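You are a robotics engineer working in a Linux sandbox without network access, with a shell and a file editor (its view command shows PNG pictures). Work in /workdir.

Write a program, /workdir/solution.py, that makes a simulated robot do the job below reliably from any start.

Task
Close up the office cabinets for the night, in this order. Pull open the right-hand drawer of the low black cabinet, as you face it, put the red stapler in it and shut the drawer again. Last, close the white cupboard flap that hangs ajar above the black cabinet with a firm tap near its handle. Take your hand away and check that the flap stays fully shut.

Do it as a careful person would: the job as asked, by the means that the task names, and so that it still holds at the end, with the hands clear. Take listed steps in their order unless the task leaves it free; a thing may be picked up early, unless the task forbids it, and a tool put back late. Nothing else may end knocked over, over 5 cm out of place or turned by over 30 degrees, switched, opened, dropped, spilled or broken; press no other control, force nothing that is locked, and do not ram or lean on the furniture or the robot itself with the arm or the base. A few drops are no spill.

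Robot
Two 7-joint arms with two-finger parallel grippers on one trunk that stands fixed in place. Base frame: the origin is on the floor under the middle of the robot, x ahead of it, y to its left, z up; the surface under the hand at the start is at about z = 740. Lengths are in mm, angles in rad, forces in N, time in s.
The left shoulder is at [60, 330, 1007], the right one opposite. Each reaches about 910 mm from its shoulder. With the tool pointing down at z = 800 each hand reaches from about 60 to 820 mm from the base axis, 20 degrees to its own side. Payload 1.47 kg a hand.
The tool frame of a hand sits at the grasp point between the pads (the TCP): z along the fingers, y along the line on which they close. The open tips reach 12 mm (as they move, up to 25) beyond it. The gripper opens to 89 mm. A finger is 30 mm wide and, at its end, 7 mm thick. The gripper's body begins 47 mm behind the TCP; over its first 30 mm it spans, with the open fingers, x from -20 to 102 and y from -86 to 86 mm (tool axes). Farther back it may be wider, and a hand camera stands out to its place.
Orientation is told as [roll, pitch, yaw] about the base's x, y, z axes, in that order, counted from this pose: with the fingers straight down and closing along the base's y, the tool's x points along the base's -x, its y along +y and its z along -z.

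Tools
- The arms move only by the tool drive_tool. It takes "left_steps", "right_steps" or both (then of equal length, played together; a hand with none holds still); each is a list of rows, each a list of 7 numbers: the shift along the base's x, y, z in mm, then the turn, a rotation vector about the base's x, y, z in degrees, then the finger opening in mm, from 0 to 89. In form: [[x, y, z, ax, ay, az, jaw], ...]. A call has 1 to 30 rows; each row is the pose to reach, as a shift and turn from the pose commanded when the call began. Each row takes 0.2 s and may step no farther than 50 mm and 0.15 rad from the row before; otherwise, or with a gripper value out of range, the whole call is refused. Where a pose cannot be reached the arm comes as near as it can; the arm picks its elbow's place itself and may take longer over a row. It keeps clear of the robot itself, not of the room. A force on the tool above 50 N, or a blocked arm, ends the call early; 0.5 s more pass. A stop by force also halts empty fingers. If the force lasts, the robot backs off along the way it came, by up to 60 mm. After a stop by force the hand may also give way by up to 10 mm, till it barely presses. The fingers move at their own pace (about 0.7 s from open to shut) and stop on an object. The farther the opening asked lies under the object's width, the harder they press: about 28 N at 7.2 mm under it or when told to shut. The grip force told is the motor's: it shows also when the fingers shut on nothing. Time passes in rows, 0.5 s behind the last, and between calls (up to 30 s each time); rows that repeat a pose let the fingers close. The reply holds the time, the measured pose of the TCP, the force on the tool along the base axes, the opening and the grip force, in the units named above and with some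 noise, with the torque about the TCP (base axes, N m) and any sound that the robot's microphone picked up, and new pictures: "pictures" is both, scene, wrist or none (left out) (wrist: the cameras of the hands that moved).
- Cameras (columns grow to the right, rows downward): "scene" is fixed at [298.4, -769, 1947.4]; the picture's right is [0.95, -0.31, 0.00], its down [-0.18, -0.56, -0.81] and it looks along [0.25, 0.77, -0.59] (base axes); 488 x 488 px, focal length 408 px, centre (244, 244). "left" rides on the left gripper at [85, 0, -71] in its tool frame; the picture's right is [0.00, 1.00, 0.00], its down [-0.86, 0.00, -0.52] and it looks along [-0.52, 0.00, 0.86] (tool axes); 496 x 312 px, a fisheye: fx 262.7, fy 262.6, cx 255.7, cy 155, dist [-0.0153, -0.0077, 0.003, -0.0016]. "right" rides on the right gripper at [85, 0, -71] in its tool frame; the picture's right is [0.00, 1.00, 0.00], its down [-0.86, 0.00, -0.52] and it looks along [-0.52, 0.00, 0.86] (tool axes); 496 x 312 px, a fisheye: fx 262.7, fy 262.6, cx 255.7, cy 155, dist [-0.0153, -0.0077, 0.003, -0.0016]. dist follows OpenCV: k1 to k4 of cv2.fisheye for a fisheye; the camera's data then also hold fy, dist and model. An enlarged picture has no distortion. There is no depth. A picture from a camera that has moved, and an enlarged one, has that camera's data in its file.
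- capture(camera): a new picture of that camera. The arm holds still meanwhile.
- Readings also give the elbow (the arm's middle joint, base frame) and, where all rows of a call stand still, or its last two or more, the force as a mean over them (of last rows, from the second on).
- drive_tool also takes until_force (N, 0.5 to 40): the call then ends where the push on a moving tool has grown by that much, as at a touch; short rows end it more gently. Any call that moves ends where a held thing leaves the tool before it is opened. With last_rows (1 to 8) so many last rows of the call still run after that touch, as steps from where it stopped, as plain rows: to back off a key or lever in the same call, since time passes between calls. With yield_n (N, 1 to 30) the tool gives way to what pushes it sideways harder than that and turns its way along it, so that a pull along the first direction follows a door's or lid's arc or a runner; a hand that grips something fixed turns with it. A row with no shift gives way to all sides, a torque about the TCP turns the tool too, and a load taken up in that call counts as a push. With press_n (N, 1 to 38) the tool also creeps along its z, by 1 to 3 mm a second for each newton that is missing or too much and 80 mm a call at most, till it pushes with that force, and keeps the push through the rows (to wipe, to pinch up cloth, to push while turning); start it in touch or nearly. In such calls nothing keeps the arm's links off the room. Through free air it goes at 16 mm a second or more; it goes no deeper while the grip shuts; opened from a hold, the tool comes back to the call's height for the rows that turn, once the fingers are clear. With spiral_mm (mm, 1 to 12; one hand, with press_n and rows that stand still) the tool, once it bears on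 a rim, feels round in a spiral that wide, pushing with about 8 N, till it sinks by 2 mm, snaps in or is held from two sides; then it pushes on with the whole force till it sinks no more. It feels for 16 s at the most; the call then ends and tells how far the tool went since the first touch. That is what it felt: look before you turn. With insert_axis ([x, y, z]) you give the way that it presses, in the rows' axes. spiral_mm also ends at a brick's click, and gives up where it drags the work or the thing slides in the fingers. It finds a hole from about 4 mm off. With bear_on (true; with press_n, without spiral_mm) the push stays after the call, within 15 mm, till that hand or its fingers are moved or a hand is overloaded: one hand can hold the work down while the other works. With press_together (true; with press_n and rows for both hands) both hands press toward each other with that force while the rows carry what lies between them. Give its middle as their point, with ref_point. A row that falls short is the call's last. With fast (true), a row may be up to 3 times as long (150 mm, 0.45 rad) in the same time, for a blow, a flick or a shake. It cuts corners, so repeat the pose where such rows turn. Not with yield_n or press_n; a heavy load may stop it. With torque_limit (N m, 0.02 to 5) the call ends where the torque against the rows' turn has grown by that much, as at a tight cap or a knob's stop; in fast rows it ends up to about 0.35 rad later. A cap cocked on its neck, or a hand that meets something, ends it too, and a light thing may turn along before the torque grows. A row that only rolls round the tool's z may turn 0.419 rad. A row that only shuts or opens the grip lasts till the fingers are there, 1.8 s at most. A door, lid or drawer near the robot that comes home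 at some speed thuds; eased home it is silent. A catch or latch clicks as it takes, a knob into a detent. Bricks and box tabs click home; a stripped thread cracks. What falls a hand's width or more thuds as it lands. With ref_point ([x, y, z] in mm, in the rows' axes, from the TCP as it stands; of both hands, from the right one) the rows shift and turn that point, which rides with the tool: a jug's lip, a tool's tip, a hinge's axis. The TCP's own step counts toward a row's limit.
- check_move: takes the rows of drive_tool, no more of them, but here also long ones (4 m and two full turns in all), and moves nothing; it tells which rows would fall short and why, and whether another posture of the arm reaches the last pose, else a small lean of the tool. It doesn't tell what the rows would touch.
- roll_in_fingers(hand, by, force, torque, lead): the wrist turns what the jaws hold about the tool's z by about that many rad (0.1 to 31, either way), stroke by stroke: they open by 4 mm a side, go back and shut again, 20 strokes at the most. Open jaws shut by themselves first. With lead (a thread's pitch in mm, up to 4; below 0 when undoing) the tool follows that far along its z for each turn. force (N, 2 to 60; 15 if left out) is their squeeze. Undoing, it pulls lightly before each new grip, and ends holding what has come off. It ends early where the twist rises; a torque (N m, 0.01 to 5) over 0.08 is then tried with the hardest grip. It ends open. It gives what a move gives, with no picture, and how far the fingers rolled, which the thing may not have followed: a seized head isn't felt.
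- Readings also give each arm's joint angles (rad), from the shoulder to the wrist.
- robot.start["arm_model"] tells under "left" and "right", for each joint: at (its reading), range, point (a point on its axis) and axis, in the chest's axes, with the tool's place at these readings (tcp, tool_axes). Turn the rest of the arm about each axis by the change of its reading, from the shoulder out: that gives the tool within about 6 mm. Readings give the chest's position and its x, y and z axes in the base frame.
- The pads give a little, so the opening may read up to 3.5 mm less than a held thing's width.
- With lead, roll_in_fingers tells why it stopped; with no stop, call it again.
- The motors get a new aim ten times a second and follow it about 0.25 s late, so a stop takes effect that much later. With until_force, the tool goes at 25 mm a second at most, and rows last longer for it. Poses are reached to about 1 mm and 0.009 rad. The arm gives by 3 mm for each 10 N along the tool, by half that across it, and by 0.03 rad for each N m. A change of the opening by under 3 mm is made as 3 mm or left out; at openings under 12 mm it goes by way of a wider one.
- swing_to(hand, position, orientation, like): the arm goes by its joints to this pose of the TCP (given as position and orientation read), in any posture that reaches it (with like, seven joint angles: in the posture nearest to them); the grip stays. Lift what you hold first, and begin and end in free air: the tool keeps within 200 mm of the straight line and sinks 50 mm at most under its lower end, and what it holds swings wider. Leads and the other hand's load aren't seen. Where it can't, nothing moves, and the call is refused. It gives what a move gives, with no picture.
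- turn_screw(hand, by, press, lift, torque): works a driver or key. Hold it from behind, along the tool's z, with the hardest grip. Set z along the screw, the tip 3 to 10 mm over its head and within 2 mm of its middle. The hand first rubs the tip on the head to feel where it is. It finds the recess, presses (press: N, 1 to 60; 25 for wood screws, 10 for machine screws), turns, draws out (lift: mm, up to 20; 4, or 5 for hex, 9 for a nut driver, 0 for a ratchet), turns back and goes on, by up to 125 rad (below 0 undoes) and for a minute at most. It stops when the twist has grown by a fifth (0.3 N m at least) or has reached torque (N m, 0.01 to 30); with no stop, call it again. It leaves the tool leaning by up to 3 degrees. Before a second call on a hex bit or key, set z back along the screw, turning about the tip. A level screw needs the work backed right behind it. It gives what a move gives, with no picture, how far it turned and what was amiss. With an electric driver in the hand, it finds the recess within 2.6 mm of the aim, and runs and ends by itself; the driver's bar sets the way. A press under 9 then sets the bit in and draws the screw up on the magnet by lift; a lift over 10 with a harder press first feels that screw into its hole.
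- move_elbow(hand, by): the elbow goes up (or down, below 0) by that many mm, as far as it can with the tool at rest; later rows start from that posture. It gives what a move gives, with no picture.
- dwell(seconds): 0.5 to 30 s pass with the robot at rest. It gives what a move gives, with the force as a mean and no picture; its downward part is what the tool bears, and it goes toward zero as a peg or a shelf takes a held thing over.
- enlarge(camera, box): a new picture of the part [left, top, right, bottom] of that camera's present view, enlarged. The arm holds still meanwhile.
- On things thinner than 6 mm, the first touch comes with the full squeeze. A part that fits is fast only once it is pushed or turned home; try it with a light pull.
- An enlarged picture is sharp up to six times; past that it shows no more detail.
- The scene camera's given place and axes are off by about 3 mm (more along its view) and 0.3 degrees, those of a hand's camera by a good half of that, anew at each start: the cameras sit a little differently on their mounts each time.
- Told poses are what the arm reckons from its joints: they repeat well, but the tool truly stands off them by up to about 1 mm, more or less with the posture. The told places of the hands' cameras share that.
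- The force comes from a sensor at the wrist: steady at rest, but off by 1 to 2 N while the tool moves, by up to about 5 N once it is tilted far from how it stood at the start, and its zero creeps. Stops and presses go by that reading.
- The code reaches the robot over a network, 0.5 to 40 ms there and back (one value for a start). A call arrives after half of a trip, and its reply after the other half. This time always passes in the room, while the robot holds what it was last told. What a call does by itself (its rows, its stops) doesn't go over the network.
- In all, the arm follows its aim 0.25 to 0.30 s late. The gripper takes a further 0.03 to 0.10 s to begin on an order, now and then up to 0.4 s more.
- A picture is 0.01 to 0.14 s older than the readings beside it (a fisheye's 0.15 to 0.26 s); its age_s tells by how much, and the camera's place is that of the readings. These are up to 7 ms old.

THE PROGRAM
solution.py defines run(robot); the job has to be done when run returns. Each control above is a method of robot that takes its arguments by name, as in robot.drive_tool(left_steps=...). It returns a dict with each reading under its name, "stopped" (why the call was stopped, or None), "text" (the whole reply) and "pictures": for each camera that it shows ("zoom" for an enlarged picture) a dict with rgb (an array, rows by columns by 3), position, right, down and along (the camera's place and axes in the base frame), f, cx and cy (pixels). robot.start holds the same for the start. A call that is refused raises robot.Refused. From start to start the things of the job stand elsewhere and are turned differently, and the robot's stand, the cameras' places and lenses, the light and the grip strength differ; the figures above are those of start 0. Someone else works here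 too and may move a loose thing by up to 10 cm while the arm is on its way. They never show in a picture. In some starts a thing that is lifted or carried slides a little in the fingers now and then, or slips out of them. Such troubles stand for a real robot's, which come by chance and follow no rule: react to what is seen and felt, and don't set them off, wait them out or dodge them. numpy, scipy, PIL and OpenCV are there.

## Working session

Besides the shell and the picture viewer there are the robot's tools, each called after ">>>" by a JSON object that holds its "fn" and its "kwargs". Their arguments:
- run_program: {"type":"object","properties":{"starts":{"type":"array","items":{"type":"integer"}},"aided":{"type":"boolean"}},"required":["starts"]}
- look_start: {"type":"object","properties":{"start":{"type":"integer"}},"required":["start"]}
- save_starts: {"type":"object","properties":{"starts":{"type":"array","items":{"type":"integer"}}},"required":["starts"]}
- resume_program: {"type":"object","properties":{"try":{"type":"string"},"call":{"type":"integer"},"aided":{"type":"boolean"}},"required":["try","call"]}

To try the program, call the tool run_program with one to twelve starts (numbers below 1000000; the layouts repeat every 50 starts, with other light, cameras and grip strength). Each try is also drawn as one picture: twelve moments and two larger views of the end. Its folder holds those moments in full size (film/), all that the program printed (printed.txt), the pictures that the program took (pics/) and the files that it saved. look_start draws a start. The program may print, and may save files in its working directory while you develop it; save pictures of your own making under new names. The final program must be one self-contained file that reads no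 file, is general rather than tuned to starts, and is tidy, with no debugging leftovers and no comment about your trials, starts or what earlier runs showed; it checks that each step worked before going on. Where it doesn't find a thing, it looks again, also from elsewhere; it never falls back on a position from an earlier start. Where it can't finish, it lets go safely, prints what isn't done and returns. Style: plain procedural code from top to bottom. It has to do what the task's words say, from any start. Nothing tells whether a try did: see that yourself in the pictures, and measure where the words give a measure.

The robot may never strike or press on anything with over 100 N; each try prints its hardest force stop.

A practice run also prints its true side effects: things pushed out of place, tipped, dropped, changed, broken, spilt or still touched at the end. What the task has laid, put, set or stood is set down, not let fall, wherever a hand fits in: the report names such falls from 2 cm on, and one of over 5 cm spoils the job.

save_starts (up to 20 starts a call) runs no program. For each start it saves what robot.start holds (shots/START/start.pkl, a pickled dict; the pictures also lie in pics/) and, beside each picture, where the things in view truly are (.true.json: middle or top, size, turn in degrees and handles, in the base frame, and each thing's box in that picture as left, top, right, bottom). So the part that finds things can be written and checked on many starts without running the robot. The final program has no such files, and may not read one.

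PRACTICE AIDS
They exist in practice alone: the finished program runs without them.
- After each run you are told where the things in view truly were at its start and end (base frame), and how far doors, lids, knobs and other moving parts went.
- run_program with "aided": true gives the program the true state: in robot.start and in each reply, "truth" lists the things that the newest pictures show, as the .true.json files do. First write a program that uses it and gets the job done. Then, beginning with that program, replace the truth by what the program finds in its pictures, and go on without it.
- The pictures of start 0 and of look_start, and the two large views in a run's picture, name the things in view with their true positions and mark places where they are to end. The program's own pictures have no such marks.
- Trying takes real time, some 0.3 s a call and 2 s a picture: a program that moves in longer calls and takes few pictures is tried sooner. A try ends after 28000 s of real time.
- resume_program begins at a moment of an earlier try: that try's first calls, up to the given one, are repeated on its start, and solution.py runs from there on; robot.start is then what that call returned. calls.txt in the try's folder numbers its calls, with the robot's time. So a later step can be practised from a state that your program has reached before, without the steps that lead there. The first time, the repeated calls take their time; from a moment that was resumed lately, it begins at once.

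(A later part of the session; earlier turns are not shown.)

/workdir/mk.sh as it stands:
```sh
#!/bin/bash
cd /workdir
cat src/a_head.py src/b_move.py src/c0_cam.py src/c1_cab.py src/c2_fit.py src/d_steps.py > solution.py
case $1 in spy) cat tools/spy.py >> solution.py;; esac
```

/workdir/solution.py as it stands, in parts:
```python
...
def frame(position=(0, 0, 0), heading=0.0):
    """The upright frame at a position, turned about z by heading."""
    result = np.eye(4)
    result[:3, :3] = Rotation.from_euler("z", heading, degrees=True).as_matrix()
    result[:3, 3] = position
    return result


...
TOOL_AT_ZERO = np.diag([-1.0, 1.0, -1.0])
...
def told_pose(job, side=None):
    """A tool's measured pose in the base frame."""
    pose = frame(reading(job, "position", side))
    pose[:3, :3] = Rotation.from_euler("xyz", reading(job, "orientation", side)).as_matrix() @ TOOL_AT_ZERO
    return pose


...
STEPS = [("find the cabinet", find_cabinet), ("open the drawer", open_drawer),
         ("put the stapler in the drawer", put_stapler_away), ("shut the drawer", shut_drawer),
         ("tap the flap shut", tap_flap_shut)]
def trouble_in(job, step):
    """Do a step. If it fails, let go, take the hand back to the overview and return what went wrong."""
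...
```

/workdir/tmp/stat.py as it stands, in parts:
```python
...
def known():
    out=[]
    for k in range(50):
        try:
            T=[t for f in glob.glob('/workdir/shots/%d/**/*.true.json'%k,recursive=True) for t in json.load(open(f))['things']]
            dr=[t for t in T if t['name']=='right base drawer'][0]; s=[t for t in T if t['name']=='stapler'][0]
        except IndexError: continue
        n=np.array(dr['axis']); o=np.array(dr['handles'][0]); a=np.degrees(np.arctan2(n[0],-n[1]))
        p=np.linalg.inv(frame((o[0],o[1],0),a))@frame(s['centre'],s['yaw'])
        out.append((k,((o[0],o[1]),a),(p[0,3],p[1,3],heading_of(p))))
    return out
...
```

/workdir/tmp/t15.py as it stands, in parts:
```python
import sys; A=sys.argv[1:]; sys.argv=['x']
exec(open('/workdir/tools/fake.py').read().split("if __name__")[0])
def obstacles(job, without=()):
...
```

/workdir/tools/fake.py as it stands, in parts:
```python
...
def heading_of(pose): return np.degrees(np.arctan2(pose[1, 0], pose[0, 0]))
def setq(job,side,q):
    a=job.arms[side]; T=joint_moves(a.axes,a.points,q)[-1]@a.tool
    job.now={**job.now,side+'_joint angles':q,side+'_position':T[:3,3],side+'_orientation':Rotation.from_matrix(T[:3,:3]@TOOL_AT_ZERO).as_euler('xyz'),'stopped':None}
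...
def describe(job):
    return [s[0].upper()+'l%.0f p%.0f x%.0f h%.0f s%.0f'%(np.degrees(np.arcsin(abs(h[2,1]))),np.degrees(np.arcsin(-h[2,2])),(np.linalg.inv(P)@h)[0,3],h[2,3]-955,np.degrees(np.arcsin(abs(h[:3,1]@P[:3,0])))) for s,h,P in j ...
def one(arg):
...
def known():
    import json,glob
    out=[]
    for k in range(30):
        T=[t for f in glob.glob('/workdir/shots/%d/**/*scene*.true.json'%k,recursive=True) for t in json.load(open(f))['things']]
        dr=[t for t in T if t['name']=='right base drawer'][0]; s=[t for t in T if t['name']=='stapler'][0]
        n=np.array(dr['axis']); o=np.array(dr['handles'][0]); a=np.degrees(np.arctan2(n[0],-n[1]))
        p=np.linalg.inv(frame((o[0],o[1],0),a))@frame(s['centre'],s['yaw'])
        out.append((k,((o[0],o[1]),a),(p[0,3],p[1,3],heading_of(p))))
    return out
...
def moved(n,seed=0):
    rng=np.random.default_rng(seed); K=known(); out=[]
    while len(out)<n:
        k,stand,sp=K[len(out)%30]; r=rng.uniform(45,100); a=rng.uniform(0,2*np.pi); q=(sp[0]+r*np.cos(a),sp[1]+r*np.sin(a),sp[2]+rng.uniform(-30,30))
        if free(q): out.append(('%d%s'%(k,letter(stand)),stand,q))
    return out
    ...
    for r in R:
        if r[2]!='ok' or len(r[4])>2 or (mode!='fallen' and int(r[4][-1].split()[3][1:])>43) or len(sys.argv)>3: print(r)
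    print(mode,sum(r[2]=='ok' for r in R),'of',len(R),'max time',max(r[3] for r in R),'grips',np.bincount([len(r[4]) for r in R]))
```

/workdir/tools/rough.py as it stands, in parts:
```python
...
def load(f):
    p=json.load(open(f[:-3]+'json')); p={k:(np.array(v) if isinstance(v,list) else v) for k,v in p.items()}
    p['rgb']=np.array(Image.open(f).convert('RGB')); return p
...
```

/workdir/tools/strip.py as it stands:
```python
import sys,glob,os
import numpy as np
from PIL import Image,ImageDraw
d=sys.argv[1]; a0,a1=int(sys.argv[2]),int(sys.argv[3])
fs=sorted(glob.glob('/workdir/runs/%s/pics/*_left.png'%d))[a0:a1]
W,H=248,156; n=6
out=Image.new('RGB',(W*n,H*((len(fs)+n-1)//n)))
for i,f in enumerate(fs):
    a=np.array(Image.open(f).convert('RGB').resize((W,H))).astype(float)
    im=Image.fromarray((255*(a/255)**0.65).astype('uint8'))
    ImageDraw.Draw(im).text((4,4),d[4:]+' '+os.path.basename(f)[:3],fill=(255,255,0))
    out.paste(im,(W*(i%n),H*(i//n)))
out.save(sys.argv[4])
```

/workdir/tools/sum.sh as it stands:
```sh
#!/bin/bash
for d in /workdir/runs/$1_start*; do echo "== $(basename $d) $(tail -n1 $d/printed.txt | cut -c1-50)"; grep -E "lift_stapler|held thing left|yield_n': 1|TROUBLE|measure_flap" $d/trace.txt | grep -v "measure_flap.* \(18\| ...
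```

```bash
cd /workdir && cat > tmp/poses.py <<'EOF'
import json,glob,sys,numpy as np
np.set_printoptions(precision=2,suppress=True,linewidth=200)
for f in sorted(glob.glob('runs/%s/pics/*_left.json'%sys.argv[1])):
    j=json.load(open(f)); j=j.get('camera',j)
    if isinstance(j,str): j=json.load(open(f))
    A=np.array([j['right'],j['down'],j['along']]).T
    L=np.array([[0,1,0],[-0.857,0,-0.515],[-0.515,0,0.857]]).T
    R=A@L.T; p=np.array(j['position'])-R@[85,0,-71]
    print(f[-13:],(p-(438,528,0)).round(),'z',R[:,2],'x',R[:,0],'head %.0f pitch %.0f'%(np.degrees(np.arctan2(R[1,2],R[0,2])),np.degrees(np.arcsin(-R[2,2]))))
EOF
python3 tmp/poses.py 086_start724; python3 tools/strip.py 086_start724 0 30 tmp/s.png
```

```text
000_left.json [-111. -198. 1228.] z [ 0. -0. -1.] x [-1. -0. -0.] head -37 pitch 89
006_left.json [ -82.  -90. 1189.] z [ 0.6   0.62 -0.5 ] x [0.35 0.36 0.87] head 46 pitch 30
019_left.json [ -88. -312. 1190.] z [ 0.61  0.61 -0.5 ] x [0.35 0.36 0.86] head 45 pitch 30
025_left.json [ -88. -102. 1189.] z [ 0.61  0.61 -0.5 ] x [0.36 0.35 0.86] head 45 pitch 30
028_left.json [  24.   54. 1085.] z [ 0.07  0.05 -1.  ] x [0.86 0.5  0.09] head 32 pitch 85
032_left.json [  26.   56. 1028.] z [ 0.07  0.05 -1.  ] x [0.86 0.51 0.08] head 33 pitch 85
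035_left.json [ 30.  58. 982.] z [ 0.07  0.04 -1.  ] x [0.86 0.5  0.08] head 32 pitch 85
039_left.json [ 30.  58. 982.] z [ 0.07  0.04 -1.  ] x [0.86 0.5  0.08] head 33 pitch 85
042_left.json [ 30.  58. 994.] z [ 0.07  0.04 -1.  ] x [0.86 0.5  0.08] head 33 pitch 85
051_left.json [ -88. -103. 1190.] z [ 0.61  0.61 -0.51] x [0.36 0.36 0.86] head 45 pitch 31
054_left.json [ 60. -77. 940.] z [ 0.23  0.69 -0.68] x [0.92 0.09 0.39] head 72 pitch 43
058_left.json [ 67. -55. 894.] z [ 0.23  0.69 -0.68] x [0.92 0.08 0.39] head 71 pitch 43
061_left.json [ 77. -24. 864.] z [ 0.23  0.69 -0.69] x [0.92 0.08 0.38] head 72 pitch 43
065_left.json [ 77. -23. 864.] z [ 0.23  0.7  -0.68] x [0.92 0.08 0.38] head 72 pitch 43
068_left.json [ 77. -24. 875.] z [ 0.23  0.69 -0.68] x [0.92 0.08 0.38] head 72 pitch 43
077_left.json [ -88. -103. 1188.] z [ 0.61  0.61 -0.5 ] x [0.36 0.36 0.86] head 45 pitch 30
080_left.json [  7. -72. 920.] z [ 0.66  0.58 -0.47] x [ 0.67 -0.19  0.71] head 41 pitch 28
084_left.json [ 29. -52. 880.] z [ 0.66  0.59 -0.47] x [ 0.68 -0.19  0.7 ] head 42 pitch 28
087_left.json [ 59. -25. 859.] z [ 0.66  0.59 -0.47] x [ 0.68 -0.19  0.7 ] head 42 pitch 28
091_left.json [ 60. -25. 861.] z [ 0.66  0.59 -0.47] x [ 0.68 -0.19  0.71] head 42 pitch 28
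094_left.json [ 59. -26. 871.] z [ 0.65  0.59 -0.48] x [ 0.68 -0.19  0.71] head 42 pitch 28
104_left.json [ -88. -103. 1189.] z [ 0.61  0.61 -0.5 ] x [0.35 0.36 0.86] head 45 pitch 30
```

View /workdir/tmp/s.png

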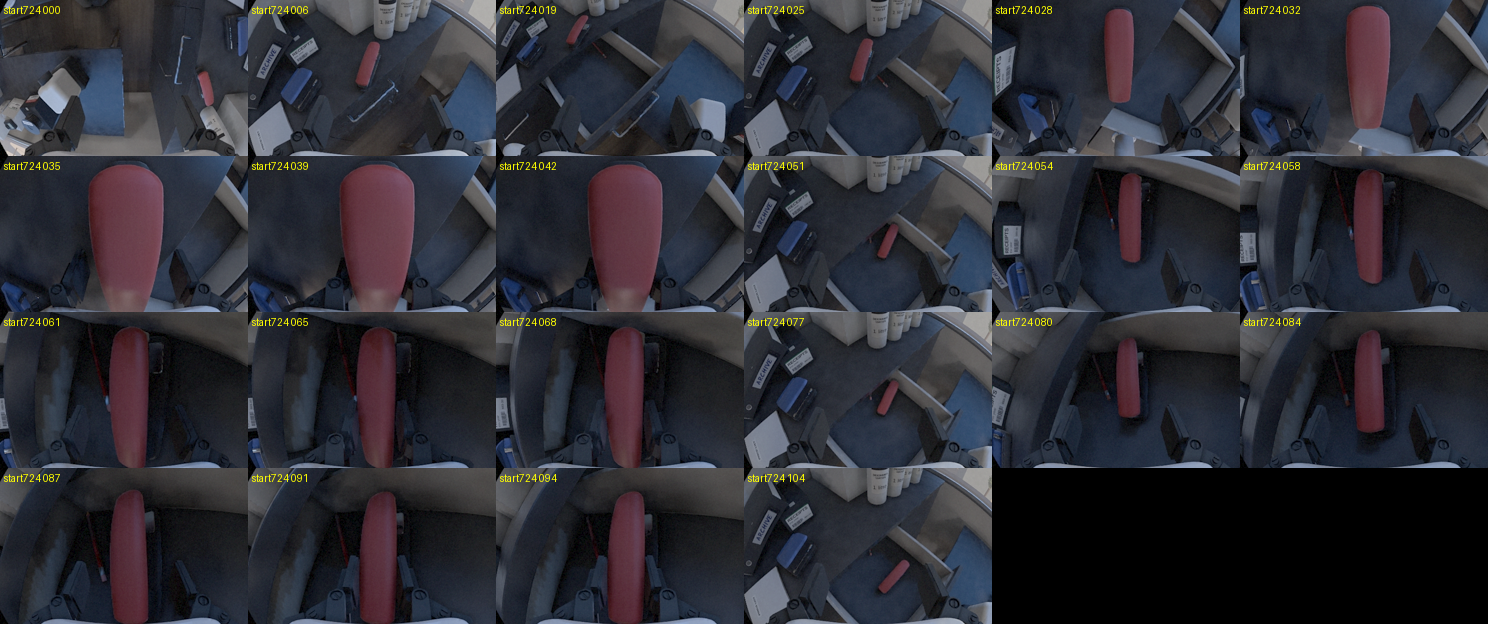

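```bash
cd /workdir && cat > tools/res724.py <<'EOF'

def _run(robot):
    job=SimpleNamespace(robot=robot,now=robot.start,arms=pickle.load(open('/workdir/tmp/arms.pkl','rb')),side='left',jaw=89.,postures={},failed_holds=[],slipped=True,cabinet=frame((440,525,0),0),drawer_out=297.,flap_angle=20.,stapler=None,punch=None)
    job.postures['left']=np.array([-0.1,-1.2,0.1,2.7,-0.7,1,1])
    job.rests={'right':told_pose(job,'right'),'left':frame((327.2,330.2,1229.4))}; job.rests['left'][:3,:3]=TOOL_AT_ZERO
    for name,step in STEPS[2:]: print(name,trouble_in(job,step))
EOF
./mk.sh spy && cat tools/res724.py >> solution.py
```

```text
(no output)
```

>>> {"fn": "resume_program", "kwargs": {"try": "086_start724", "call": 45, "aided": true}}

```text
start 724: the program ran to its end; ended at 130 s after 41 calls; force stops 0; side effects: none; picture: runs/089_start724/film.png
truly, at the start (base frame, mm): right base drawer middle [438.0, 734.0, 841.0], slid to 0.0 (shut 0.0, open 374.0); stapler middle [479.0, 595.0, 971.0], turned -150.0 degrees; right cupboard flap middle [234.0, 688.0, 1580.0], turned to 20.0 degrees (shut 0.0, open 85.0); stapler arm middle [478.0, 594.0, 996.0], turned to -0.0 degrees (shut 0.0, open 9.0); hole punch lever middle [274.0, 680.0, 1013.0], turned to -0.0 degrees (shut 0.0, open 16.0)
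truly, at the end (base frame, mm): right base drawer middle [438.0, 434.0, 841.0], slid to 299.2 (shut 0.0, open 374.0); stapler middle [440.0, 422.0, 828.0], turned 151.0 degrees; inside of the right base drawer top [438.0, 499.0, 812.0], turned 0.0 degrees; right cupboard flap middle [234.0, 759.0, 1571.0], turned to 0.0 degrees (shut 0.0, open 85.0)
truly, parts that move: right base drawer slides from 0 (shut) to 374 (open) mm: 0 at the start, 0 to 299.2 on the way, 299.2 at the end; right cupboard flap turns from 0 (shut) to 85 (open) degrees: 20 at the start, 0 to 20 on the way, 0 at the end; stapler arm turns from 0 (shut) to 9 (open) degrees: -0 at the start, -0 to 1.2 on the way, -0 at the end; hole punch lever turns from 0 (shut) to 16 (open) degrees: -0 at the start, -0 to -0 on the way, -0 at the end; middle base drawer slides from 0 (shut) to 374 (open) mm: 0 at the start, 0 to 0 on the way, 0 at the end; right base door turns from 0 (shut) to 100 (open) degrees: 0 at the start, 0 to 0 on the way, 0 at the end
put the stapler in the drawer None
shut the drawer the drawer's handle is out of reach
tap the flap shut None
```

```bash
cd /workdir && cut -c1-250 runs/089_start724/trace.txt
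```

```text
   play l t77 n8 [ -90. -100. 1190.] miss 1 F [1.8 0.5 0.1] T [-0.03  0.15  0.12] w 88.8 q [-0.  -1.2  0.1  2.6 -0.7  1.   1. ]   
   play l t77 n1 [ -90. -100. 1190.] miss 0 F [ 1.4  0.3 -0.1] T [-0.01  0.11  0.11] w 88.8 q [-0.  -1.2  0.1  2.7 -0.7  1.   1. ]   
stapler_seen #0 True [ 92.  -7. 812.] h-161 r0 TRUE stapler [ 91.  -6. 812.] h-161 r0 tilt 0; handle [  -2. -296.  858.] out 299.2; flap 20.0
find_stapler #0  ('[ 92.  -7. 812.] h-161 r0', 'punch', '[-167.  164.  955.] h19 r0') TRUE stapler [ 91.  -6. 812.] h-161 r0 tilt 0; handle [  -2. -296.  858.] out 299.2; flap 20.0
   play l t81 n7 [ 33. -74. 940.] miss 1 F [ 0.8  0.2 -0.3] T [0.02 0.08 0.06] w 79.6 q [-0.2 -0.3  0.2  2.6 -1.2  0.7  1.1]   
stapler_stayed #1 True [ 92.  -9. 812.] h-161 r0 TRUE stapler [ 91.  -6. 812.] h-161 r0 tilt 0; handle [  -2. -296.  858.] out 299.2; flap 20.0
   play l t85 n2 [ 45. -54. 893.] miss 0 F [ 1.1  0.  -0.2] T [0.03 0.1  0.11] w 79.6 q [-0.3 -0.1  0.1  2.6 -1.4  0.6  1.2] {'until_force': 4}  
stapler_stayed #2 True [ 93.  -8. 812.] h-161 r0 TRUE stapler [ 91.  -6. 812.] h-161 r0 tilt 0; handle [  -2. -296.  858.] out 299.2; flap 20.0
   play l t88 n2 [ 61. -24. 863.] miss 0 F [ 1.2  0.2 -0.4] T [0.02 0.11 0.12] w 79.6 q [-0.3  0.   0.1  2.5 -1.6  0.6  1.4] {'until_force': 4}  
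stapler_stayed #3 True [ 92.  -8. 812.] h-161 r0 TRUE stapler [ 91.  -6. 812.] h-161 r0 tilt 0; handle [  -2. -296.  858.] out 299.2; flap 20.0
   play l t91 n3 [ 61. -25. 863.] miss 1 F [0.4 0.4 2.5] T [-0.03  0.04  0.07] w 36.0 q [-0.3  0.   0.1  2.5 -1.6  0.6  1.4]   
stapler_stayed #4 True [ 89. -11. 812.] h-166 r0 TRUE stapler [ 91.  -8. 812.] h-163 r0 tilt 1; handle [  -2. -296.  858.] out 299.1; flap 20.0
   play l t93 n1 [ 61. -25. 873.] miss 2 F [ 1.   0.3 -2.5] T [-0.04  0.14  0.08] w 36.0 q [-0.3  0.   0.1  2.5 -1.5  0.6  1.3]   
lift_stapler #5 True (array([221,  12, 303, 301]), array([222,  11, 303, 301]), 36.0, 27.3, 'lean33 pitch43 h-93') TRUE stapler [ 90.  -8. 820.] h-163 r0 tilt 2; handle [  -2. -296.  858.] out 299.2; flap 20.0
   play l t97 n11 [-34. -95. 874.] miss 0 F [ 1.  -0.1 -2.6] T [0.04 0.13 0.06] w 36.0 q [-0.1 -0.4 -0.3  2.8 -2.9  0.1  1.9]   
   play l t99 n5 [-33. -94. 863.] miss 36 F [ 0.4  0.4 -0.3] T [-0.05  0.04  0.1 ] w 36.0 q [ 0.  -0.4 -0.4  2.8 -2.9  0.2  1.9] {'until_force': 4} stopped in row 3 (left hand): the force on the tool changed by as much as was asked; the commanded p 
   play l t100 n3 [-34. -95. 863.] miss 1 F [ 1.2  0.  -0.2] T [0.02 0.09 0.06] w 80.0 q [-0.  -0.4 -0.4  2.8 -2.9  0.1  1.9]   
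   play l t102 n4 [ -90. -112.  940.] miss 1 F [ 1.5 -0.1 -0.2] T [0.01 0.12 0.06] w 80.0 q [-0.5 -0.8 -0.1  2.9 -2.7 -0.3  1.7]   
   play l t104 n10 [ -89. -100. 1191.] miss 1 F [ 1.5  0.5 -0.3] T [0.01 0.09 0.12] w 88.8 q [-1.5 -1.2  0.4  2.2 -2.3 -1.   2.7]   
   play l t105 n1 [ -90. -100. 1189.] miss 1 F [ 1.3  0.4 -0.5] T [0.02 0.06 0.1 ] w 88.8 q [-1.5 -1.2  0.4  2.2 -2.3 -1.   2.7]   
stapler_seen #6 True [   3. -103.  812.] h151 r0 TRUE stapler [   0. -103.  812.] h151 r0 tilt 0; handle [  -2. -296.  858.] out 299.2; flap 20.0
find_stapler #6  ('[   3. -103.  812.] h151 r0', 'punch', '[-167.  164.  955.] h19 r0') TRUE stapler [   0. -103.  812.] h151 r0 tilt 0; handle [  -2. -296.  858.] out 299.2; flap 20.0
   play l t107 n1 [ -90.  -99. 1190.] miss 1 F [ 1.4  0.5 -0.5] T [0.01 0.07 0.09] w 88.8 q [-1.5 -1.2  0.4  2.3 -2.3 -1.   2.7]   
   play l t112 n3 [ -90.  -99. 1190.] miss 0 F [ 1.7  0.2 -0.5] T [0.04 0.08 0.14] w 80.0 q [-1.5 -1.2  0.4  2.3 -2.3 -1.   2.7]   
   play l t113 n4 [-140. -148. 1252.] miss 0 F [ 1.5  0.5 -0.7] T [0.03 0.06 0.09] w 80.0 q [-1.5 -1.2  0.3  2.  -2.4 -1.3  2.8]   
   play l t114 n3 [ -90. -100. 1190.] miss 0 F [ 1.4  0.3 -0.2] T [0.01 0.08 0.12] w 88.8 q [-1.6 -1.2  0.4  2.2 -2.3 -1.1  2.7]   
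   play l t115 n1 [ -90. -100. 1191.] miss 1 F [ 1.4  0.2 -0.2] T [0.02 0.09 0.11] w 88.8 q [-1.6 -1.2  0.4  2.2 -2.3 -1.1  2.7]   
   play l t119 n10 [-329.  -31. 1490.] miss 1 F [ 1.9  1.4 -0.7] T [0.12 0.   0.25] w 88.8 q [-2.  -0.9 -0.1  1.5 -2.4 -1.1  2.7]   
measure_flap #7  18.75 TRUE stapler [   0. -103.  812.] h151 r0 tilt 0; handle [  -2. -296.  858.] out 299.2; flap 20.0
   play l t121 n4 [-219.   74. 1494.] miss 1 F [ 1.9  1.1 -0.1] T [0.05 0.02 0.27] w 0.0 q [-2.3 -0.8  0.2  1.4 -2.3 -1.   2.8]   
   play l t124 n9 [-219.   75. 1494.] miss 1 F [ 1.9  1.6 -0.5] T [0.08 0.   0.25] w 0.0 q [-2.3 -0.8  0.2  1.4 -2.3 -1.   2.8] {'fast': True}  ['heard: thud']
   play l t129 n6 [-400.  -31. 1490.] miss 1 F [ 1.7  1.4 -0.5] T [0.08 0.   0.23] w 88.8 q [-1.9 -0.8 -0.3  1.5 -2.3 -1.2  2.5]   
joint_width #8 3.059493575102732  TRUE stapler [   0. -103.  812.] h151 r0 tilt 0; handle [  -2. -296.  858.] out 299.2; flap 0.0
measure_flap #8  0.0 TRUE stapler [   0. -103.  812.] h151 r0 tilt 0; handle [  -2. -296.  858.] out 299.2; flap 0.0
```

```bash
cd /workdir && nproc && python3 - <<'EOF'
import re
s=open('tools/fake.py').read()
s=s.replace("""    for k in range(30):
        T=[t for f in glob.glob('/workdir/shots/%d/**/*scene*.true.json'%k,recursive=True) for t in json.load(open(f))['things']]""","""    for k in range(50):
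        T=[t for f in glob.glob('/workdir/shots/%d/**/*scene*.true.json'%(300+k),recursive=True) for t in json.load(open(f))['things']]""")
s=s.replace("K[len(out)%30]","K[len(out)%50]")
s=s.replace("""        setq(job,side,q)
    finally""","""        setq(job,side,q); W.q6=min(getattr(W,'q6',9),q[5])
    finally""")
s=s.replace("for s,h,P in job.W.grips]","for s,h,P in job.W.grips]+['q6 %.2f h 0'%job.W.q6]")
s=s.replace("if r[2]!='ok' or len(r[4])>2 or (mode!='fallen' and int(r[4][-1].split()[3][1:])>43) or len(sys.argv)>3: print(r)","if r[2]!='ok' or len(r[4])>3 or len(sys.argv)>3: print(r)")
s=s.replace("'q6 %.2f h 0'","'q6 %.2f'").replace("np.bincount([len(r[4]) for r in R])","np.bincount([len(r[4])-1 for r in R])")
open('tools/fake.py','w').write(s)
EOF
time python3 tools/fake.py known 50 all
```

```text
2
(0, (82, 68, 178), 'ok', 1, ['Ll3 p54 x16 h31 s0', 'q6 0.08'])
(1, (3, 106, 20), 'ok', 1, ['Ll3 p54 x-1 h39 s0', 'q6 0.19'])
(2, (10, 177, -2), 'ok', 3, ['Ll18 p54 x-3 h52 s2', 'Ll0 p62 x15 h32 s0', 'q6 0.37'])
(3, (55, 126, -147), 'ok', 1, ['Ll3 p43 x16 h35 s0', 'q6 -0.17'])
(4, (2, 64, 4), 'ok', 1, ['Ll2 p72 x15 h31 s0', 'q6 0.54'])
(5, (1, 133, -11), 'ok', 3, ['Ll4 p72 x15 h31 s0', 'q6 0.59'])
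(6, (7, 170, 59), 'ok', 1, ['Ll5 p54 x14 h39 s0', 'q6 0.42'])
(7, (49, 88, 113), 'ok', 3, ['Ll44 p43 x2 h54 s5', 'Ll2 p72 x15 h41 s0', 'q6 0.10'])
(8, (62, 86, -131), 'ok', 1, ['Ll3 p54 x16 h31 s0', 'q6 0.29'])
(9, (34, 181, 178), 'ok', 3, ['Ll18 p48 x4 h51 s2', 'Ll0 p72 x15 h30 s0', 'q6 0.30'])
(10, (48, 126, 136), 'ok', 3, ['Ll27 p43 x6 h53 s3', 'Ll0 p62 x15 h30 s0', 'q6 0.08'])
(11, (51, 120, 52), 'ok', 1, ['Ll6 p54 x14 h38 s0', 'q6 0.36'])
(12, (60, 114, 111), 'ok', 3, ['Ll36 p54 x0 h55 s4', 'Ll3 p72 x15 h37 s0', 'q6 0.26'])
(13, (0, 212, -2), 'ok', 8, ['Ll25 p62 x13 h53 s3', 'Ll0 p72 x15 h30 s0', 'q6 0.35'])
(14, (35, 112, -24), 'ok', 3, ['Ll11 p48 x-2 h50 s1', 'Ll0 p62 x15 h32 s0', 'q6 0.21'])
(15, (54, 158, -170), 'ok', 3, ['Ll1 p43 x0 h47 s0', 'Ll0 p62 x15 h30 s0', 'q6 0.23'])
(16, (47, 69, -173), 'ok', 1, ['Ll2 p62 x15 h30 s0', 'q6 0.31'])
(17, (13, 75, -15), 'ok', 3, ['Ll0 p72 x15 h30 s0', 'q6 0.62'])
(18, (2, 183, 25), 'ok', 3, ['Ll13 p54 x-3 h57 s2', 'Ll0 p62 x15 h32 s0', 'q6 0.37'])
(19, (47, 132, -63), 'ok', 3, ['Ll36 p54 x0 h55 s4', 'Ll0 p72 x15 h30 s0', 'q6 0.46'])
(20, (38, 103, -128), 'ok', 1, ['Ll1 p62 x15 h30 s0', 'q6 0.58'])
(21, (-1, 116, -26), 'ok', 3, ['Ll23 p54 x-4 h55 s3', 'Ll0 p54 x15 h38 s0', 'q6 0.25'])
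(22, (32, 139, 44), 'ok', 3, ['Ll5 p38 x-1 h52 s1', 'Ll0 p54 x-0 h38 s0', 'q6 0.17'])
(23, (41, 133, 41), 'ok', 1, ['Ll2 p54 x-0 h39 s0', 'q6 0.23'])
(24, (41, 67, -150), 'ok', 3, ['Ll0 p85 x15 h28 s0', 'q6 0.62'])
(25, (66, 144, -126), 'ok', 3, ['Ll5 p23 x16 h52 s1', 'Ll0 p54 x15 h30 s0', 'q6 -0.40'])
(26, (50, 106, -86), 'ok', 3, ['Ll0 p85 x15 h28 s0', 'q6 0.70'])
(27, (54, 112, -11), 'ok', 3, ['Ll7 p48 x-2 h49 s1', 'Ll0 p62 x15 h32 s0', 'q6 0.25'])
(28, (54, 173, 90), 'ok', 4, ['Ll28 p48 x-5 h54 s3', 'Ll0 p62 x15 h32 s0', 'q6 0.34'])
(29, (44, 147, 12), 'ok', 3, ['Ll1 p72 x15 h31 s0', 'q6 0.29'])
(30, (47, 137, -120), 'ok', 1, ['Ll4 p38 x31 h31 s0', 'q6 -0.20'])
(31, (19, 145, 82), 'ok', 2, ['Ll2 p72 x15 h31 s0', 'q6 0.64'])
(32, (52, 146, 179), 'ok', 3, ['Ll28 p38 x7 h53 s3', 'Ll5 p62 x16 h34 s0', 'q6 0.23'])
(33, (36, 116, 75), 'ok', 3, ['Ll1 p72 x15 h30 s0', 'q6 0.62'])
(34, (65, 229, -75), 'ok', 3, ['Ll47 p33 x35 h51 s5', 'Ll0 p72 x15 h30 s0', 'q6 -0.04'])
(35, (12, 67, 22), 'ok', 1, ['Ll0 p62 x15 h32 s0', 'q6 0.34'])
(36, (29, 185, 32), 'ok', 3, ['Ll1 p62 x-0 h32 s0', 'q6 0.31'])
(37, (50, 97, -80), 'ok', 3, ['Ll39 p43 x19 h52 s4', 'Ll0 p54 x15 h30 s0', 'q6 0.31'])
(38, (69, 177, 95), 'ok', 3, ['Ll43 p43 x-4 h54 s5', 'Ll0 p54 x15 h38 s0', 'q6 0.37'])
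(39, (52, 176, -164), 'ok', 3, ['Ll36 p33 x22 h51 s4', 'Ll5 p62 x16 h34 s0', 'q6 0.33'])
(40, (13, 139, 29), 'ok', 1, ['Ll0 p54 x15 h38 s0', 'q6 0.16'])
(41, (29, 51, 19), 'ok', 3, ['Ll0 p85 x15 h28 s0', 'q6 0.58'])
(42, (52, 100, -112), 'ok', 1, ['Ll2 p48 x15 h30 s0', 'q6 0.08'])
(43, (33, 122, -69), 'ok', 3, ['Ll29 p54 x3 h55 s3', 'Ll3 p62 x15 h31 s0', 'q6 0.36'])
(44, (24, 146, -12), 'ok', 4, ['Ll7 p54 x-1 h49 s1', 'Ll0 p72 x15 h30 s0', 'q6 0.34'])
(45, (49, 83, -11), 'ok', 3, ['Ll17 p43 x-4 h51 s2', 'Ll0 p54 x15 h38 s0', 'q6 0.22'])
(46, (16, 121, 57), 'ok', 0, ['Ll1 p54 x15 h38 s0', 'q6 0.53'])
(47, (53, 101, -44), 'ok', 3, ['Ll44 p43 x-4 h54 s5', 'Ll0 p62 x30 h40 s0', 'q6 0.17'])
(48, (18, 124, -9), 'ok', 0, ['Ll5 p54 x14 h39 s0', 'q6 0.15'])
(49, (45, 107, -26), 'ok', 3, ['Ll32 p43 x-6 h54 s4', 'Ll0 p54 x15 h38 s0', 'q6 0.17'])
known 50 of 50 max time 8 grips [ 0 25 25]
real	0m57.226s
user	1m46.507s
sys	0m0.170s
```

```bash
cd /workdir && grep -H "^lift_stapler" runs/*/trace.txt | grep -v "lean[0-9] " | sed -e 's/array([^)]*),\? \?//g' -e 's/; handle.*//' -e 's#runs/##' -e 's#/trace.txt:lift_stapler##' | cut -c1-170 | tail -90
```

```text
024_start52 #7 True (36.4, 20.6, 'lean17 pitch54 h53') TRUE stapler [ 18. 175. 968.] h-3 r0 tilt 1
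024_start57 #7 False (23.2, 27.9, 'lean42 pitch48 h56') TRUE stapler [ 53.  88. 955.] h111 r0 tilt 17
024_start57 #13 True (38.1, 28.0, 'lean44 pitch43 h55') TRUE stapler [ 49.  86. 968.] h112 r0 tilt 1
024_start60 #9 True (36.0, 27.5, 'lean26 pitch43 h52') TRUE stapler [ 47. 123. 964.] h136 r0 tilt 1
024_start62 #11 True (37.6, 20.7, 'lean34 pitch54 h55') TRUE stapler [ 25. 163. 967.] h114 r0 tilt 1
024_start63 #7 True (35.6, 28.1, 'lean25 pitch62 h52') TRUE stapler [  0. 214. 964.] h-2 r0 tilt 1
024_start64 #7 False (36.7, 25.7, 'lean11 pitch48 h51') TRUE stapler [ 40. 114. 955.] h-23 r0 tilt 4
024_start64 #13 True (36.4, 26.1, 'lean10 pitch48 h51') TRUE stapler [ 40. 113. 969.] h-23 r0 tilt 1
024_start75 #7 True (36.0, 21.0, 'lean24 pitch28 h58') TRUE stapler [ 65. 145. 966.] h-126 r0 tilt 2
026_start62 #8 True (35.2, 17.8, 'lean28 pitch54 h54') TRUE stapler [ 28. 158. 956.] h132 r0 tilt 6
027_start69 #7 True (35.6, 27.2, 'lean36 pitch54 h55') 
027_start71 #10 True (36.7, 28.0, 'lean31 pitch43 h55') 
028_start69 #7 True (35.6, 27.6, 'lean36 pitch54 h55') 
033_start102 #7 True (36.4, 23.2, 'lean17 pitch54 h53') 
033_start107 #9 False (32.3, 27.2, 'lean47 pitch23 h46') 
033_start109 #7 True (36.4, 27.6, 'lean19 pitch48 h52') 
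034_start107 #4 False (32.3, 27.8, 'lean47 pitch23 h46') TRUE stapler [125. 130. 955.] h84 r0 tilt 0
034_start107 #9 False (33.6, 27.6, 'lean49 pitch28 h46') TRUE stapler [124. 133. 955.] h81 r0 tilt 1
035_start19 #11 True (36.4, 25.7, 'lean14 pitch54 h50') TRUE stapler [-22. 142. 966.] h-78 r0 tilt 0
035_start52 #7 True (29.7, 17.5, 'lean24 pitch62 h67') TRUE stapler [  8. 175. 960.] h-1 r0 tilt 12
035_start52 #13 True (36.4, 20.2, 'lean13 pitch54 h60') TRUE stapler [  8. 159. 967.] h4 r0 tilt 2
035_start60 #12 True (36.0, 27.8, 'lean27 pitch43 h53') TRUE stapler [ 47. 124. 965.] h135 r0 tilt 1
035_start84 #10 True (36.0, 27.8, 'lean27 pitch43 h52') TRUE stapler [ 35. 194. 964.] h-87 r0 tilt 1
053_start45 #7 True (36.5, 24.8, 'lean16 pitch43 h52') TRUE stapler [ 48.  81. 968.] h-11 r0 tilt 0
053_start62 #7 True (35.2, 20.3, 'lean36 pitch54 h54') TRUE stapler [ 63. 116. 960.] h112 r0 tilt 5
053_start75 #7 False (25.2, 21.0, 'lean25 pitch28 h61') TRUE stapler [ 65. 145. 955.] h-121 r0 tilt 26
054_start100 #11 True (36.4, 20.9, 'lean10 pitch62 h51') TRUE stapler [ 12. 125. 968.] h168 r0 tilt 1
054_start115 #10 True (36.5, 27.6, 'lean13 pitch48 h50') TRUE stapler [ 38. 183. 966.] h-177 r0 tilt 1
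054_start60 #9 True (36.0, 27.7, 'lean26 pitch43 h54') TRUE stapler [ 46. 123. 965.] h136 r0 tilt 1
077_start538 #7 True (38.0, 27.3, 'lean43 pitch43 h53') TRUE stapler [ 70. 177. 966.] h95 r0 tilt 2
079_start538 #8 False (37.6, 27.5, 'lean37 pitch38 h58') TRUE stapler [ 22. 249. 967.] h101 r0 tilt 1
081_start557 #14 False (36.3, 25.9, 'lean37 pitch33 h58') TRUE stapler [ 94. 131. 954.] h98 r0 tilt 7
082_start557 #8 False (36.3, 25.6, 'lean38 pitch33 h58') TRUE stapler [ 93. 132. 954.] h98 r0 tilt 7
083_start601 #12 True (36.0, 28.1, 'lean12 pitch62 h53') 
083_start607 #7 True (38.0, 27.5, 'lean44 pitch43 h55') 
083_start621 #11 True (35.6, 27.8, 'lean36 pitch48 h60') 
083_start628 #7 True (36.0, 27.5, 'lean26 pitch43 h54') 
083_start657 #7 True (38.0, 20.6, 'lean44 pitch43 h54') 
087_start734 #6 False (18.9, 28.1, 'lean47 pitch38 h46') TRUE stapler [ 71. 237. 954.] h-65 r0 tilt 5
087_start734 #11 False (26.0, 23.0, 'lean51 pitch29 h40') TRUE stapler [ 67. 227. 955.] h-44 r0 tilt 3
089_start724 #5 True (36.0, 27.3, 'lean33 pitch43 h-93') TRUE stapler [ 90.  -8. 820.] h-163 r0 tilt 2
```

```bash
cd /workdir && cut -c1-230 runs/087_start734/trace.txt | sed -n 9,70p; ls runs/087_start734/pics/*.png; cat runs/087_start734/calls.txt | sed -n 15,45p; ls -d runs/*start*34 runs/*start*84; cat runs/087_start734/pics/*left.true.json 2>/dev/null | head -c 1500
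```

```text
   play l t36 n7 [-148. -348. 1040.] miss 3 F [ 0.6  0.2 -0.2] T [-0.02 -0.05  0.  ] w 38.4 q [ 1.4  0.4  0.   1.7 -1.1  1.6  0.6]   
   play l t37 n1 [-147. -345. 1042.] miss 1 F [ 0.5  0.1 -0.2] T [-0.01 -0.06  0.  ] w 38.4 q [ 1.4  0.4 -0.   1.7 -1.2  1.6  0.6]   
   play l t40 n11 [ -90. -307. 1190.] miss 1 F [ 0.3  0.3 -0.3] T [-0.05 -0.03 -0.01] w 88.8 q [ 1.2  0.  -0.1  1.7 -1.1  1.1  1.5]   
measure_drawer #1  296.8 TRUE stapler [ 61. 230. 955.] h-75 r0 tilt 0; handle [  -4. -295.  858.] out 296.9; flap 20.0
   play l t43 n6 [ -90. -101. 1189.] miss 1 F [0.4 0.2 0.1] T [-0.04  0.    0.  ] w 88.8 q [ 1.  -0.1 -0.3  1.9 -1.1  0.7  1.3]   
   play l t44 n1 [ -89.  -99. 1191.] miss 1 F [0.6 0.1 0. ] T [-0.02  0.01  0.03] w 88.8 q [ 1.  -0.1 -0.3  1.9 -1.1  0.7  1.3]   
stapler_seen #2 True [ 63. 231. 955.] h-74 r0 TRUE stapler [ 61. 230. 955.] h-75 r0 tilt 0; handle [  -4. -295.  858.] out 296.9; flap 20.0
find_stapler #2  ('[ 63. 231. 955.] h-74 r0', 'punch', '[-174.  166.  955.] h20 r0') TRUE stapler [ 61. 230. 955.] h-75 r0 tilt 0; handle [  -4. -295.  858.] out 296.9; flap 20.0
   play l t49 n9 [  23.  139. 1080.] miss 1 F [ 0.5 -0.1  0.8] T [-0.01  0.08  0.03] w 80.0 q [ 0.5  0.7 -0.3  1.2 -0.2  0.4  1.6]   
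stapler_stayed #3 True [ 62. 231. 955.] h-75 r0 TRUE stapler [ 61. 230. 955.] h-75 r0 tilt 0; handle [  -4. -295.  858.] out 296.9; flap 20.0
   play l t53 n2 [  41.  159. 1034.] miss 1 F [0.1 0.3 0.3] T [-0.05  0.04 -0.01] w 80.0 q [ 0.5  0.8 -0.3  1.1 -0.1  0.3  1.6] {'until_force': 4}  
stapler_stayed #4 True [ 62. 231. 955.] h-76 r0 TRUE stapler [ 61. 230. 955.] h-75 r0 tilt 0; handle [  -4. -295.  858.] out 296.9; flap 20.0
   play l t56 n2 [  68.  182. 1006.] miss 1 F [0.4 0.2 0.1] T [-0.03  0.02  0.01] w 80.0 q [ 0.4  1.  -0.2  0.8 -0.1  0.5  1.5] {'until_force': 4}  
stapler_stayed #5 True [ 62. 230. 955.] h-76 r0 TRUE stapler [ 61. 230. 955.] h-75 r0 tilt 0; handle [  -4. -295.  858.] out 296.9; flap 20.0
   play l t60 n3 [  68.  180. 1013.] miss 7 F [-4.8 -3.7  4.3] T [-0.28 -0.11  0.11] w 18.9 q [ 0.4  1.  -0.2  0.8 -0.1  0.4  1.5]   
lift_stapler #6 False (array([202,   0, 287, 279]), array([218,   0, 299, 248]), 18.9, 28.1, 'lean47 pitch38 h46') TRUE stapler [ 71. 237. 954.] h-65 r0 tilt 5; handle [  -4. -295.  858.] out 296.9; flap 20.0
   play l t62 n19 [  67.  180. 1014.] miss 188 F [-5.9 -4.7  0.7] T [-0.14 -0.03  0.17] w 17.9 q [ 0.4  1.  -0.2  0.8 -0.1  0.4  1.5] {'until_force': 4} stopped in row 2 (left hand): the force on the tool changed by as much as was
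   play l t64 n3 [  66.  180. 1015.] miss 1 F [0.3 0.3 0. ] T [-0.05  0.01  0.  ] w 80.0 q [ 0.4  1.  -0.2  0.8 -0.1  0.4  1.6]   
   play l t66 n3 [  20.  140. 1083.] miss 5 F [0.1 0.1 0. ] T [-0.05  0.01 -0.01] w 80.0 q [ 0.5  0.7 -0.3  1.2 -0.1  0.4  1.6]   
   play l t68 n1 [  19.  137. 1088.] miss 2 F [0.2 0.2 0. ] T [-0.05  0.01 -0.02] w 80.0 q [ 0.5  0.6 -0.3  1.3 -0.1  0.4  1.6]   
   play l t70 n9 [ -91.  -99. 1190.] miss 2 F [ 0.5  0.4 -0.3] T [-0.05 -0.01 -0.01] w 88.8 q [ 1.1 -0.1 -0.4  1.9 -1.1  0.7  1.3]   
   play l t71 n1 [ -89. -101. 1190.] miss 2 F [0.2 0.2 0. ] T [-0.05  0.   -0.02] w 88.8 q [ 1.1 -0.1 -0.4  1.9 -1.1  0.7  1.3]   
stapler_seen #7 True [ 65. 234. 955.] h-61 r0 TRUE stapler [ 64. 233. 955.] h-62 r0 tilt 0; handle [  -4. -295.  858.] out 296.9; flap 20.0
find_stapler #7  ('[ 65. 234. 955.] h-61 r0', 'punch', '[-174.  167.  955.] h20 r0') TRUE stapler [ 64. 233. 955.] h-62 r0 tilt 0; handle [  -4. -295.  858.] out 296.9; flap 20.0
   play l t78 n9 [  27.  142. 1067.] miss 2 F [0.3 0.1 0. ] T [-0.05  0.    0.  ] w 80.0 q [ 0.5  0.7 -0.4  1.4 -0.5  0.1  1.9]   
stapler_stayed #8 True [ 63. 233. 955.] h-61 r0 TRUE stapler [ 64. 233. 955.] h-62 r0 tilt 0; handle [  -4. -295.  858.] out 296.9; flap 20.0
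   play l t82 n2 [  49.  161. 1029.] miss 1 F [0.1 0.1 0. ] T [-0.06 -0.02 -0.03] w 80.0 q [ 0.5  0.8 -0.4  1.2 -0.4  0.1  1.9] {'until_force': 4}  
stapler_stayed #9 True [ 65. 233. 955.] h-62 r0 TRUE stapler [ 64. 233. 955.] h-62 r0 tilt 0; handle [  -4. -295.  858.] out 296.9; flap 20.0
   play l t85 n2 [  80.  186. 1009.] miss 2 F [-1.3 -0.8  1.5] T [-0.03  0.09 -0.01] w 80.0 q [ 0.4  1.1 -0.3  0.9 -0.4  0.2  1.8] {'until_force': 4}  
stapler_stayed #10 True [ 65. 233. 955.] h-61 r0 TRUE stapler [ 65. 234. 955.] h-61 r0 tilt 0; handle [  -4. -295.  858.] out 296.9; flap 20.0
   play l t88 n3 [  77.  179. 1007.] miss 8 F [-19.5 -18.3   0.9] T [-0.35  0.51  0.4 ] w 26.0 q [ 0.4  1.  -0.3  0.9 -0.4  0.2  1.8]   
lift_stapler #11 False (array([130,   0, 274, 276]), array([121,   0, 291, 252]), 26.0, 23.0, 'lean51 pitch29 h40') TRUE stapler [ 67. 227. 955.] h-44 r0 tilt 3; handle [  -4. -295.  858.] out 296.9; flap 20.0
   play l t90 n18 [  77.  177. 1009.] miss 182 F [-7.3 -7.1  3.4] T [-0.55  0.13  0.31] w 22.8 q [ 0.4  1.  -0.3  0.9 -0.4  0.2  1.8] {'until_force': 4} stopped in row 2 (left hand): the force on the tool changed by as much as was
   play l t93 n3 [  77.  175. 1009.] miss 2 F [ 0.3 -0.   0.2] T [-0.03  0.01  0.01] w 80.3 q [ 0.4  1.  -0.3  0.9 -0.4  0.2  1.8]   
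   play l t94 n4 [  25.  133. 1067.] miss 6 F [ 0.1 -0.   0.6] T [-0.04  0.04 -0.01] w 80.3 q [ 0.6  0.7 -0.4  1.4 -0.4  0.1  1.9]   
   play l t95 n1 [  25.  130. 1071.] miss 1 F [0.1 0.5 0.1] T [-0.06  0.02 -0.04] w 80.3 q [ 0.6  0.6 -0.4  1.4 -0.4  0.1  1.9]   
   play l t98 n9 [ -91. -100. 1190.] miss 1 F [0.4 0.3 0.2] T [-0.03  0.03  0.  ] w 88.8 q [ 1.1 -0.1 -0.4  1.9 -1.1  0.7  1.3]   
   play l t98 n1 [ -89. -101. 1190.] miss 2 F [0.1 0.2 0.2] T [-0.06  0.02 -0.03] w 88.8 q [ 1.1 -0.1 -0.4  1.9 -1.1  0.7  1.3]   
stapler_seen #12 True [ 68. 225. 955.] h-42 r0 TRUE stapler [ 67. 224. 955.] h-43 r0 tilt 0; handle [  -4. -295.  858.] out 296.9; flap 20.0
find_stapler #12  ('[ 68. 225. 955.] h-42 r0', 'punch', '[-174.  167.  955.] h20 r0') TRUE stapler [ 67. 224. 955.] h-43 r0 tilt 0; handle [  -4. -295.  858.] out 296.9; flap 20.0
   play l t105 n4 [ -19.    0. 1140.] miss 1 F [0.1 0.1 0.4] T [-0.06  0.02 -0.02] w 88.8 q [ 0.9  0.3 -0.5  1.7 -0.8  0.4  1.1]   
stapler_seen #13 True [ 68. 225. 955.] h-42 r0 TRUE stapler [ 67. 224. 955.] h-43 r0 tilt 0; handle [  -4. -295.  858.] out 296.9; flap 20.0
   play l t111 n2 [  50.    0. 1140.] miss 1 F [0.1 0.4 0.4] T [-0.06  0.02 -0.04] w 88.8 q [ 0.8  0.5 -0.4  1.3 -0.6  0.5  1. ]   
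stapler_seen #14 True [ 67. 225. 955.] h-42 r0 TRUE stapler [ 67. 224. 955.] h-43 r0 tilt 0; handle [  -4. -295.  858.] out 296.9; flap 20.0
   play l t122 n26 [-495.  -60. 1230.] miss 0 F [-0.1 -0.4  0.1] T [ 0.02 -0.04  0.  ] w 88.8 q [ 1.5 -0.9 -0.6  1.7 -0.5  2.2 -2.4]   
   play r t126 n18 [ -90. -100. 1191.] miss 1 F [0.1 0.6 2.7] T [-0.06  0.35 -0.02] w 88.8 q [-1.  -0.3  1.5  1.8 -0.6  0.5  1.1]   
   play r t132 n1 [ -90. -100. 1190.] miss 0 F [-0.4  0.3  2.6] T [-0.07  0.33 -0.05] w 88.8 q [ 0.5  0.   0.2  1.8 -1.   0.7  1.3]   
stapler_seen #15 True [ 72. 225. 955.] h-42 r0 TRUE stapler [ 67. 224. 955.] h-43 r0 tilt 0; handle [  -4. -295.  858.] out 296.9; flap 20.0
find_stapler #15  ('[ 72. 225. 955.] h-42 r0', 'punch', '[-171.  166.  955.] h20 r0') TRUE stapler [ 67. 224. 955.] h-43 r0 tilt 0; handle [  -4. -295.  858.] out 296.9; flap 20.0
   play r t138 n4 [ -19.    0. 1142.] miss 2 F [-0.5 -0.1  3. ] T [-0.04  0.33 -0.02] w 88.8 q [ 0.5  0.4  0.2  1.4 -1.1  0.7  1.3]   
stapler_seen #16 True [ 70. 225. 955.] h-42 r0 TRUE stapler [ 67. 224. 955.] h-43 r0 tilt 0; handle [  -4. -295.  858.] out 296.9; flap 20.0
   play r t145 n2 [  49.   -0. 1140.] miss 1 F [0.1 0.5 2.5] T [-0.04  0.34 -0.02] w 88.8 q [ 0.4  0.5  0.2  1.4 -1.1  0.6  1.2]   
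stapler_seen #17 True [ 69. 224. 955.] h-42 r0 TRUE stapler [ 67. 224. 955.] h-43 r0 tilt 0; handle [  -4. -295.  858.] out 296.9; flap 20.0
   play r t152 n3 [  50.    0. 1140.] miss 1 F [-0.5  0.6  2.6] T [-0.08  0.34 -0.07] w 80.0 q [ 0.4  0.5  0.2  1.3 -1.1  0.6  1.2]   
   play r t154 n3 [   0.  -49. 1203.] miss 1 F [-0.7  0.6  2.5] T [-0.08  0.31 -0.11] w 80.0 q [ 0.4  0.2  0.2  1.5 -1.   0.7  1.1]   
   play r t155 n3 [ -89. -100. 1189.] miss 1 F [-0.7  0.4  2.4] T [-0.09  0.31 -0.08] w 88.8 q [ 0.5  0.   0.3  1.8 -1.   0.7  1.3]   
   play r t163 n18 [  47. -741. 1230.] miss 1 F [-0.1  0.4 -0.1] T [-0.04  0.03  0.01] w 88.8 q [ 1.1 -1.1 -0.5  1.6 -0.7  2.4 -2. ]   
   play l t168 n26 [ -90. -100. 1190.] miss 1 F [0.3 0.1 0.5] T [-0.05  0.07  0.  ] w 88.8 q [ 0.9 -0.1 -0.2  1.9 -1.   0.7  1.3]   
   play l t169 n1 [ -90. -100. 1189.] miss 1 F [0.  0.3 0.4] T [-0.07  0.04 -0.03] w 88.8 q [ 0.9 -0.1 -0.2  1.9 -1.1  0.7  1.3]   
stapler_seen #18 True [ 68. 225. 955.] h-41 r0 TRUE stapler [ 67. 224. 955.] h-43 r0 tilt 0; handle [  -4. -295.  858.] out 296.9; flap 20.0
find_stapler #18  ('[ 68. 225. 955.] h-41 r0', 'punch', '[-174.  166.  955.] h20 r0') TRUE stapler [ 67. 224. 955.] h-43 r0 tilt 0; handle [  -4. -295.  858.] out 296.9; flap 20.0
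   play l t176 n4 [ -20.    1. 1139.] miss 1 F [-0.1  0.4  0.1] T [-0.08  0.01 -0.06] w 88.8 q [ 0.7  0.3 -0.3  1.6 -0.9  0.4  1.2]   
runs/087_start734/pics/000_left.png
runs/087_start734/pics/000_right.png
runs/087_start734/pics/000_scene.png
runs/087_start734/pics/005_left.png
runs/087_start734/pics/019_left.png
runs/087_start734/pics/023_left.png
runs/087_start734/pics/027_left.png
runs/087_start734/pics/030_left.png
runs/087_start734/pics/034_left.png
runs/087_start734/pics/037_left.png
runs/087_start734/pics/047_left.png
runs/087_start734/pics/051_left.png
runs/087_start734/pics/054_left.png
runs/087_start734/pics/058_left.png
runs/087_start734/pics/061_left.png
runs/087_start734/pics/071_left.png
runs/087_start734/pics/075_left.png
runs/087_start734/pics/079_left.png
runs/087_start734/pics/089_right.png
runs/087_start734/pics/093_right.png
runs/087_start734/pics/097_right.png
runs/087_start734/pics/110_left.png
runs/087_start734/pics/113_left.png
runs/087_start734/pics/117_left.png
runs/087_start734/pics/126_right.png
runs/087_start734/pics/130_right.png
runs/087_start734/pics/133_right.png
15 41.0 s capture
16 42.8 s drive_tool
17 43.6 s drive_tool
18 44.7 s dwell
19 44.7 s capture
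20 49.2 s drive_tool
21 50.2 s dwell
22 50.2 s capture
23 53.0 s drive_tool
24 54.0 s dwell
25 54.0 s capture
26 56.5 s drive_tool
27 57.5 s dwell
28 57.6 s capture
29 59.6 s drive_tool
30 60.7 s dwell
31 60.7 s capture
32 61.8 s drive_tool
33 64.5 s drive_tool
34 66.5 s drive_tool
35 68.0 s drive_tool
36 70.4 s drive_tool
37 71.2 s drive_tool
38 72.3 s dwell
39 72.3 s capture
40 77.9 s drive_tool
41 78.9 s dwell
42 79.0 s capture
43 81.6 s drive_tool
44 82.6 s dwell
45 82.6 s capture
runs/029_start34
runs/035_start84
runs/046_start134
runs/076_start534
runs/086_start734
runs/087_start734
```

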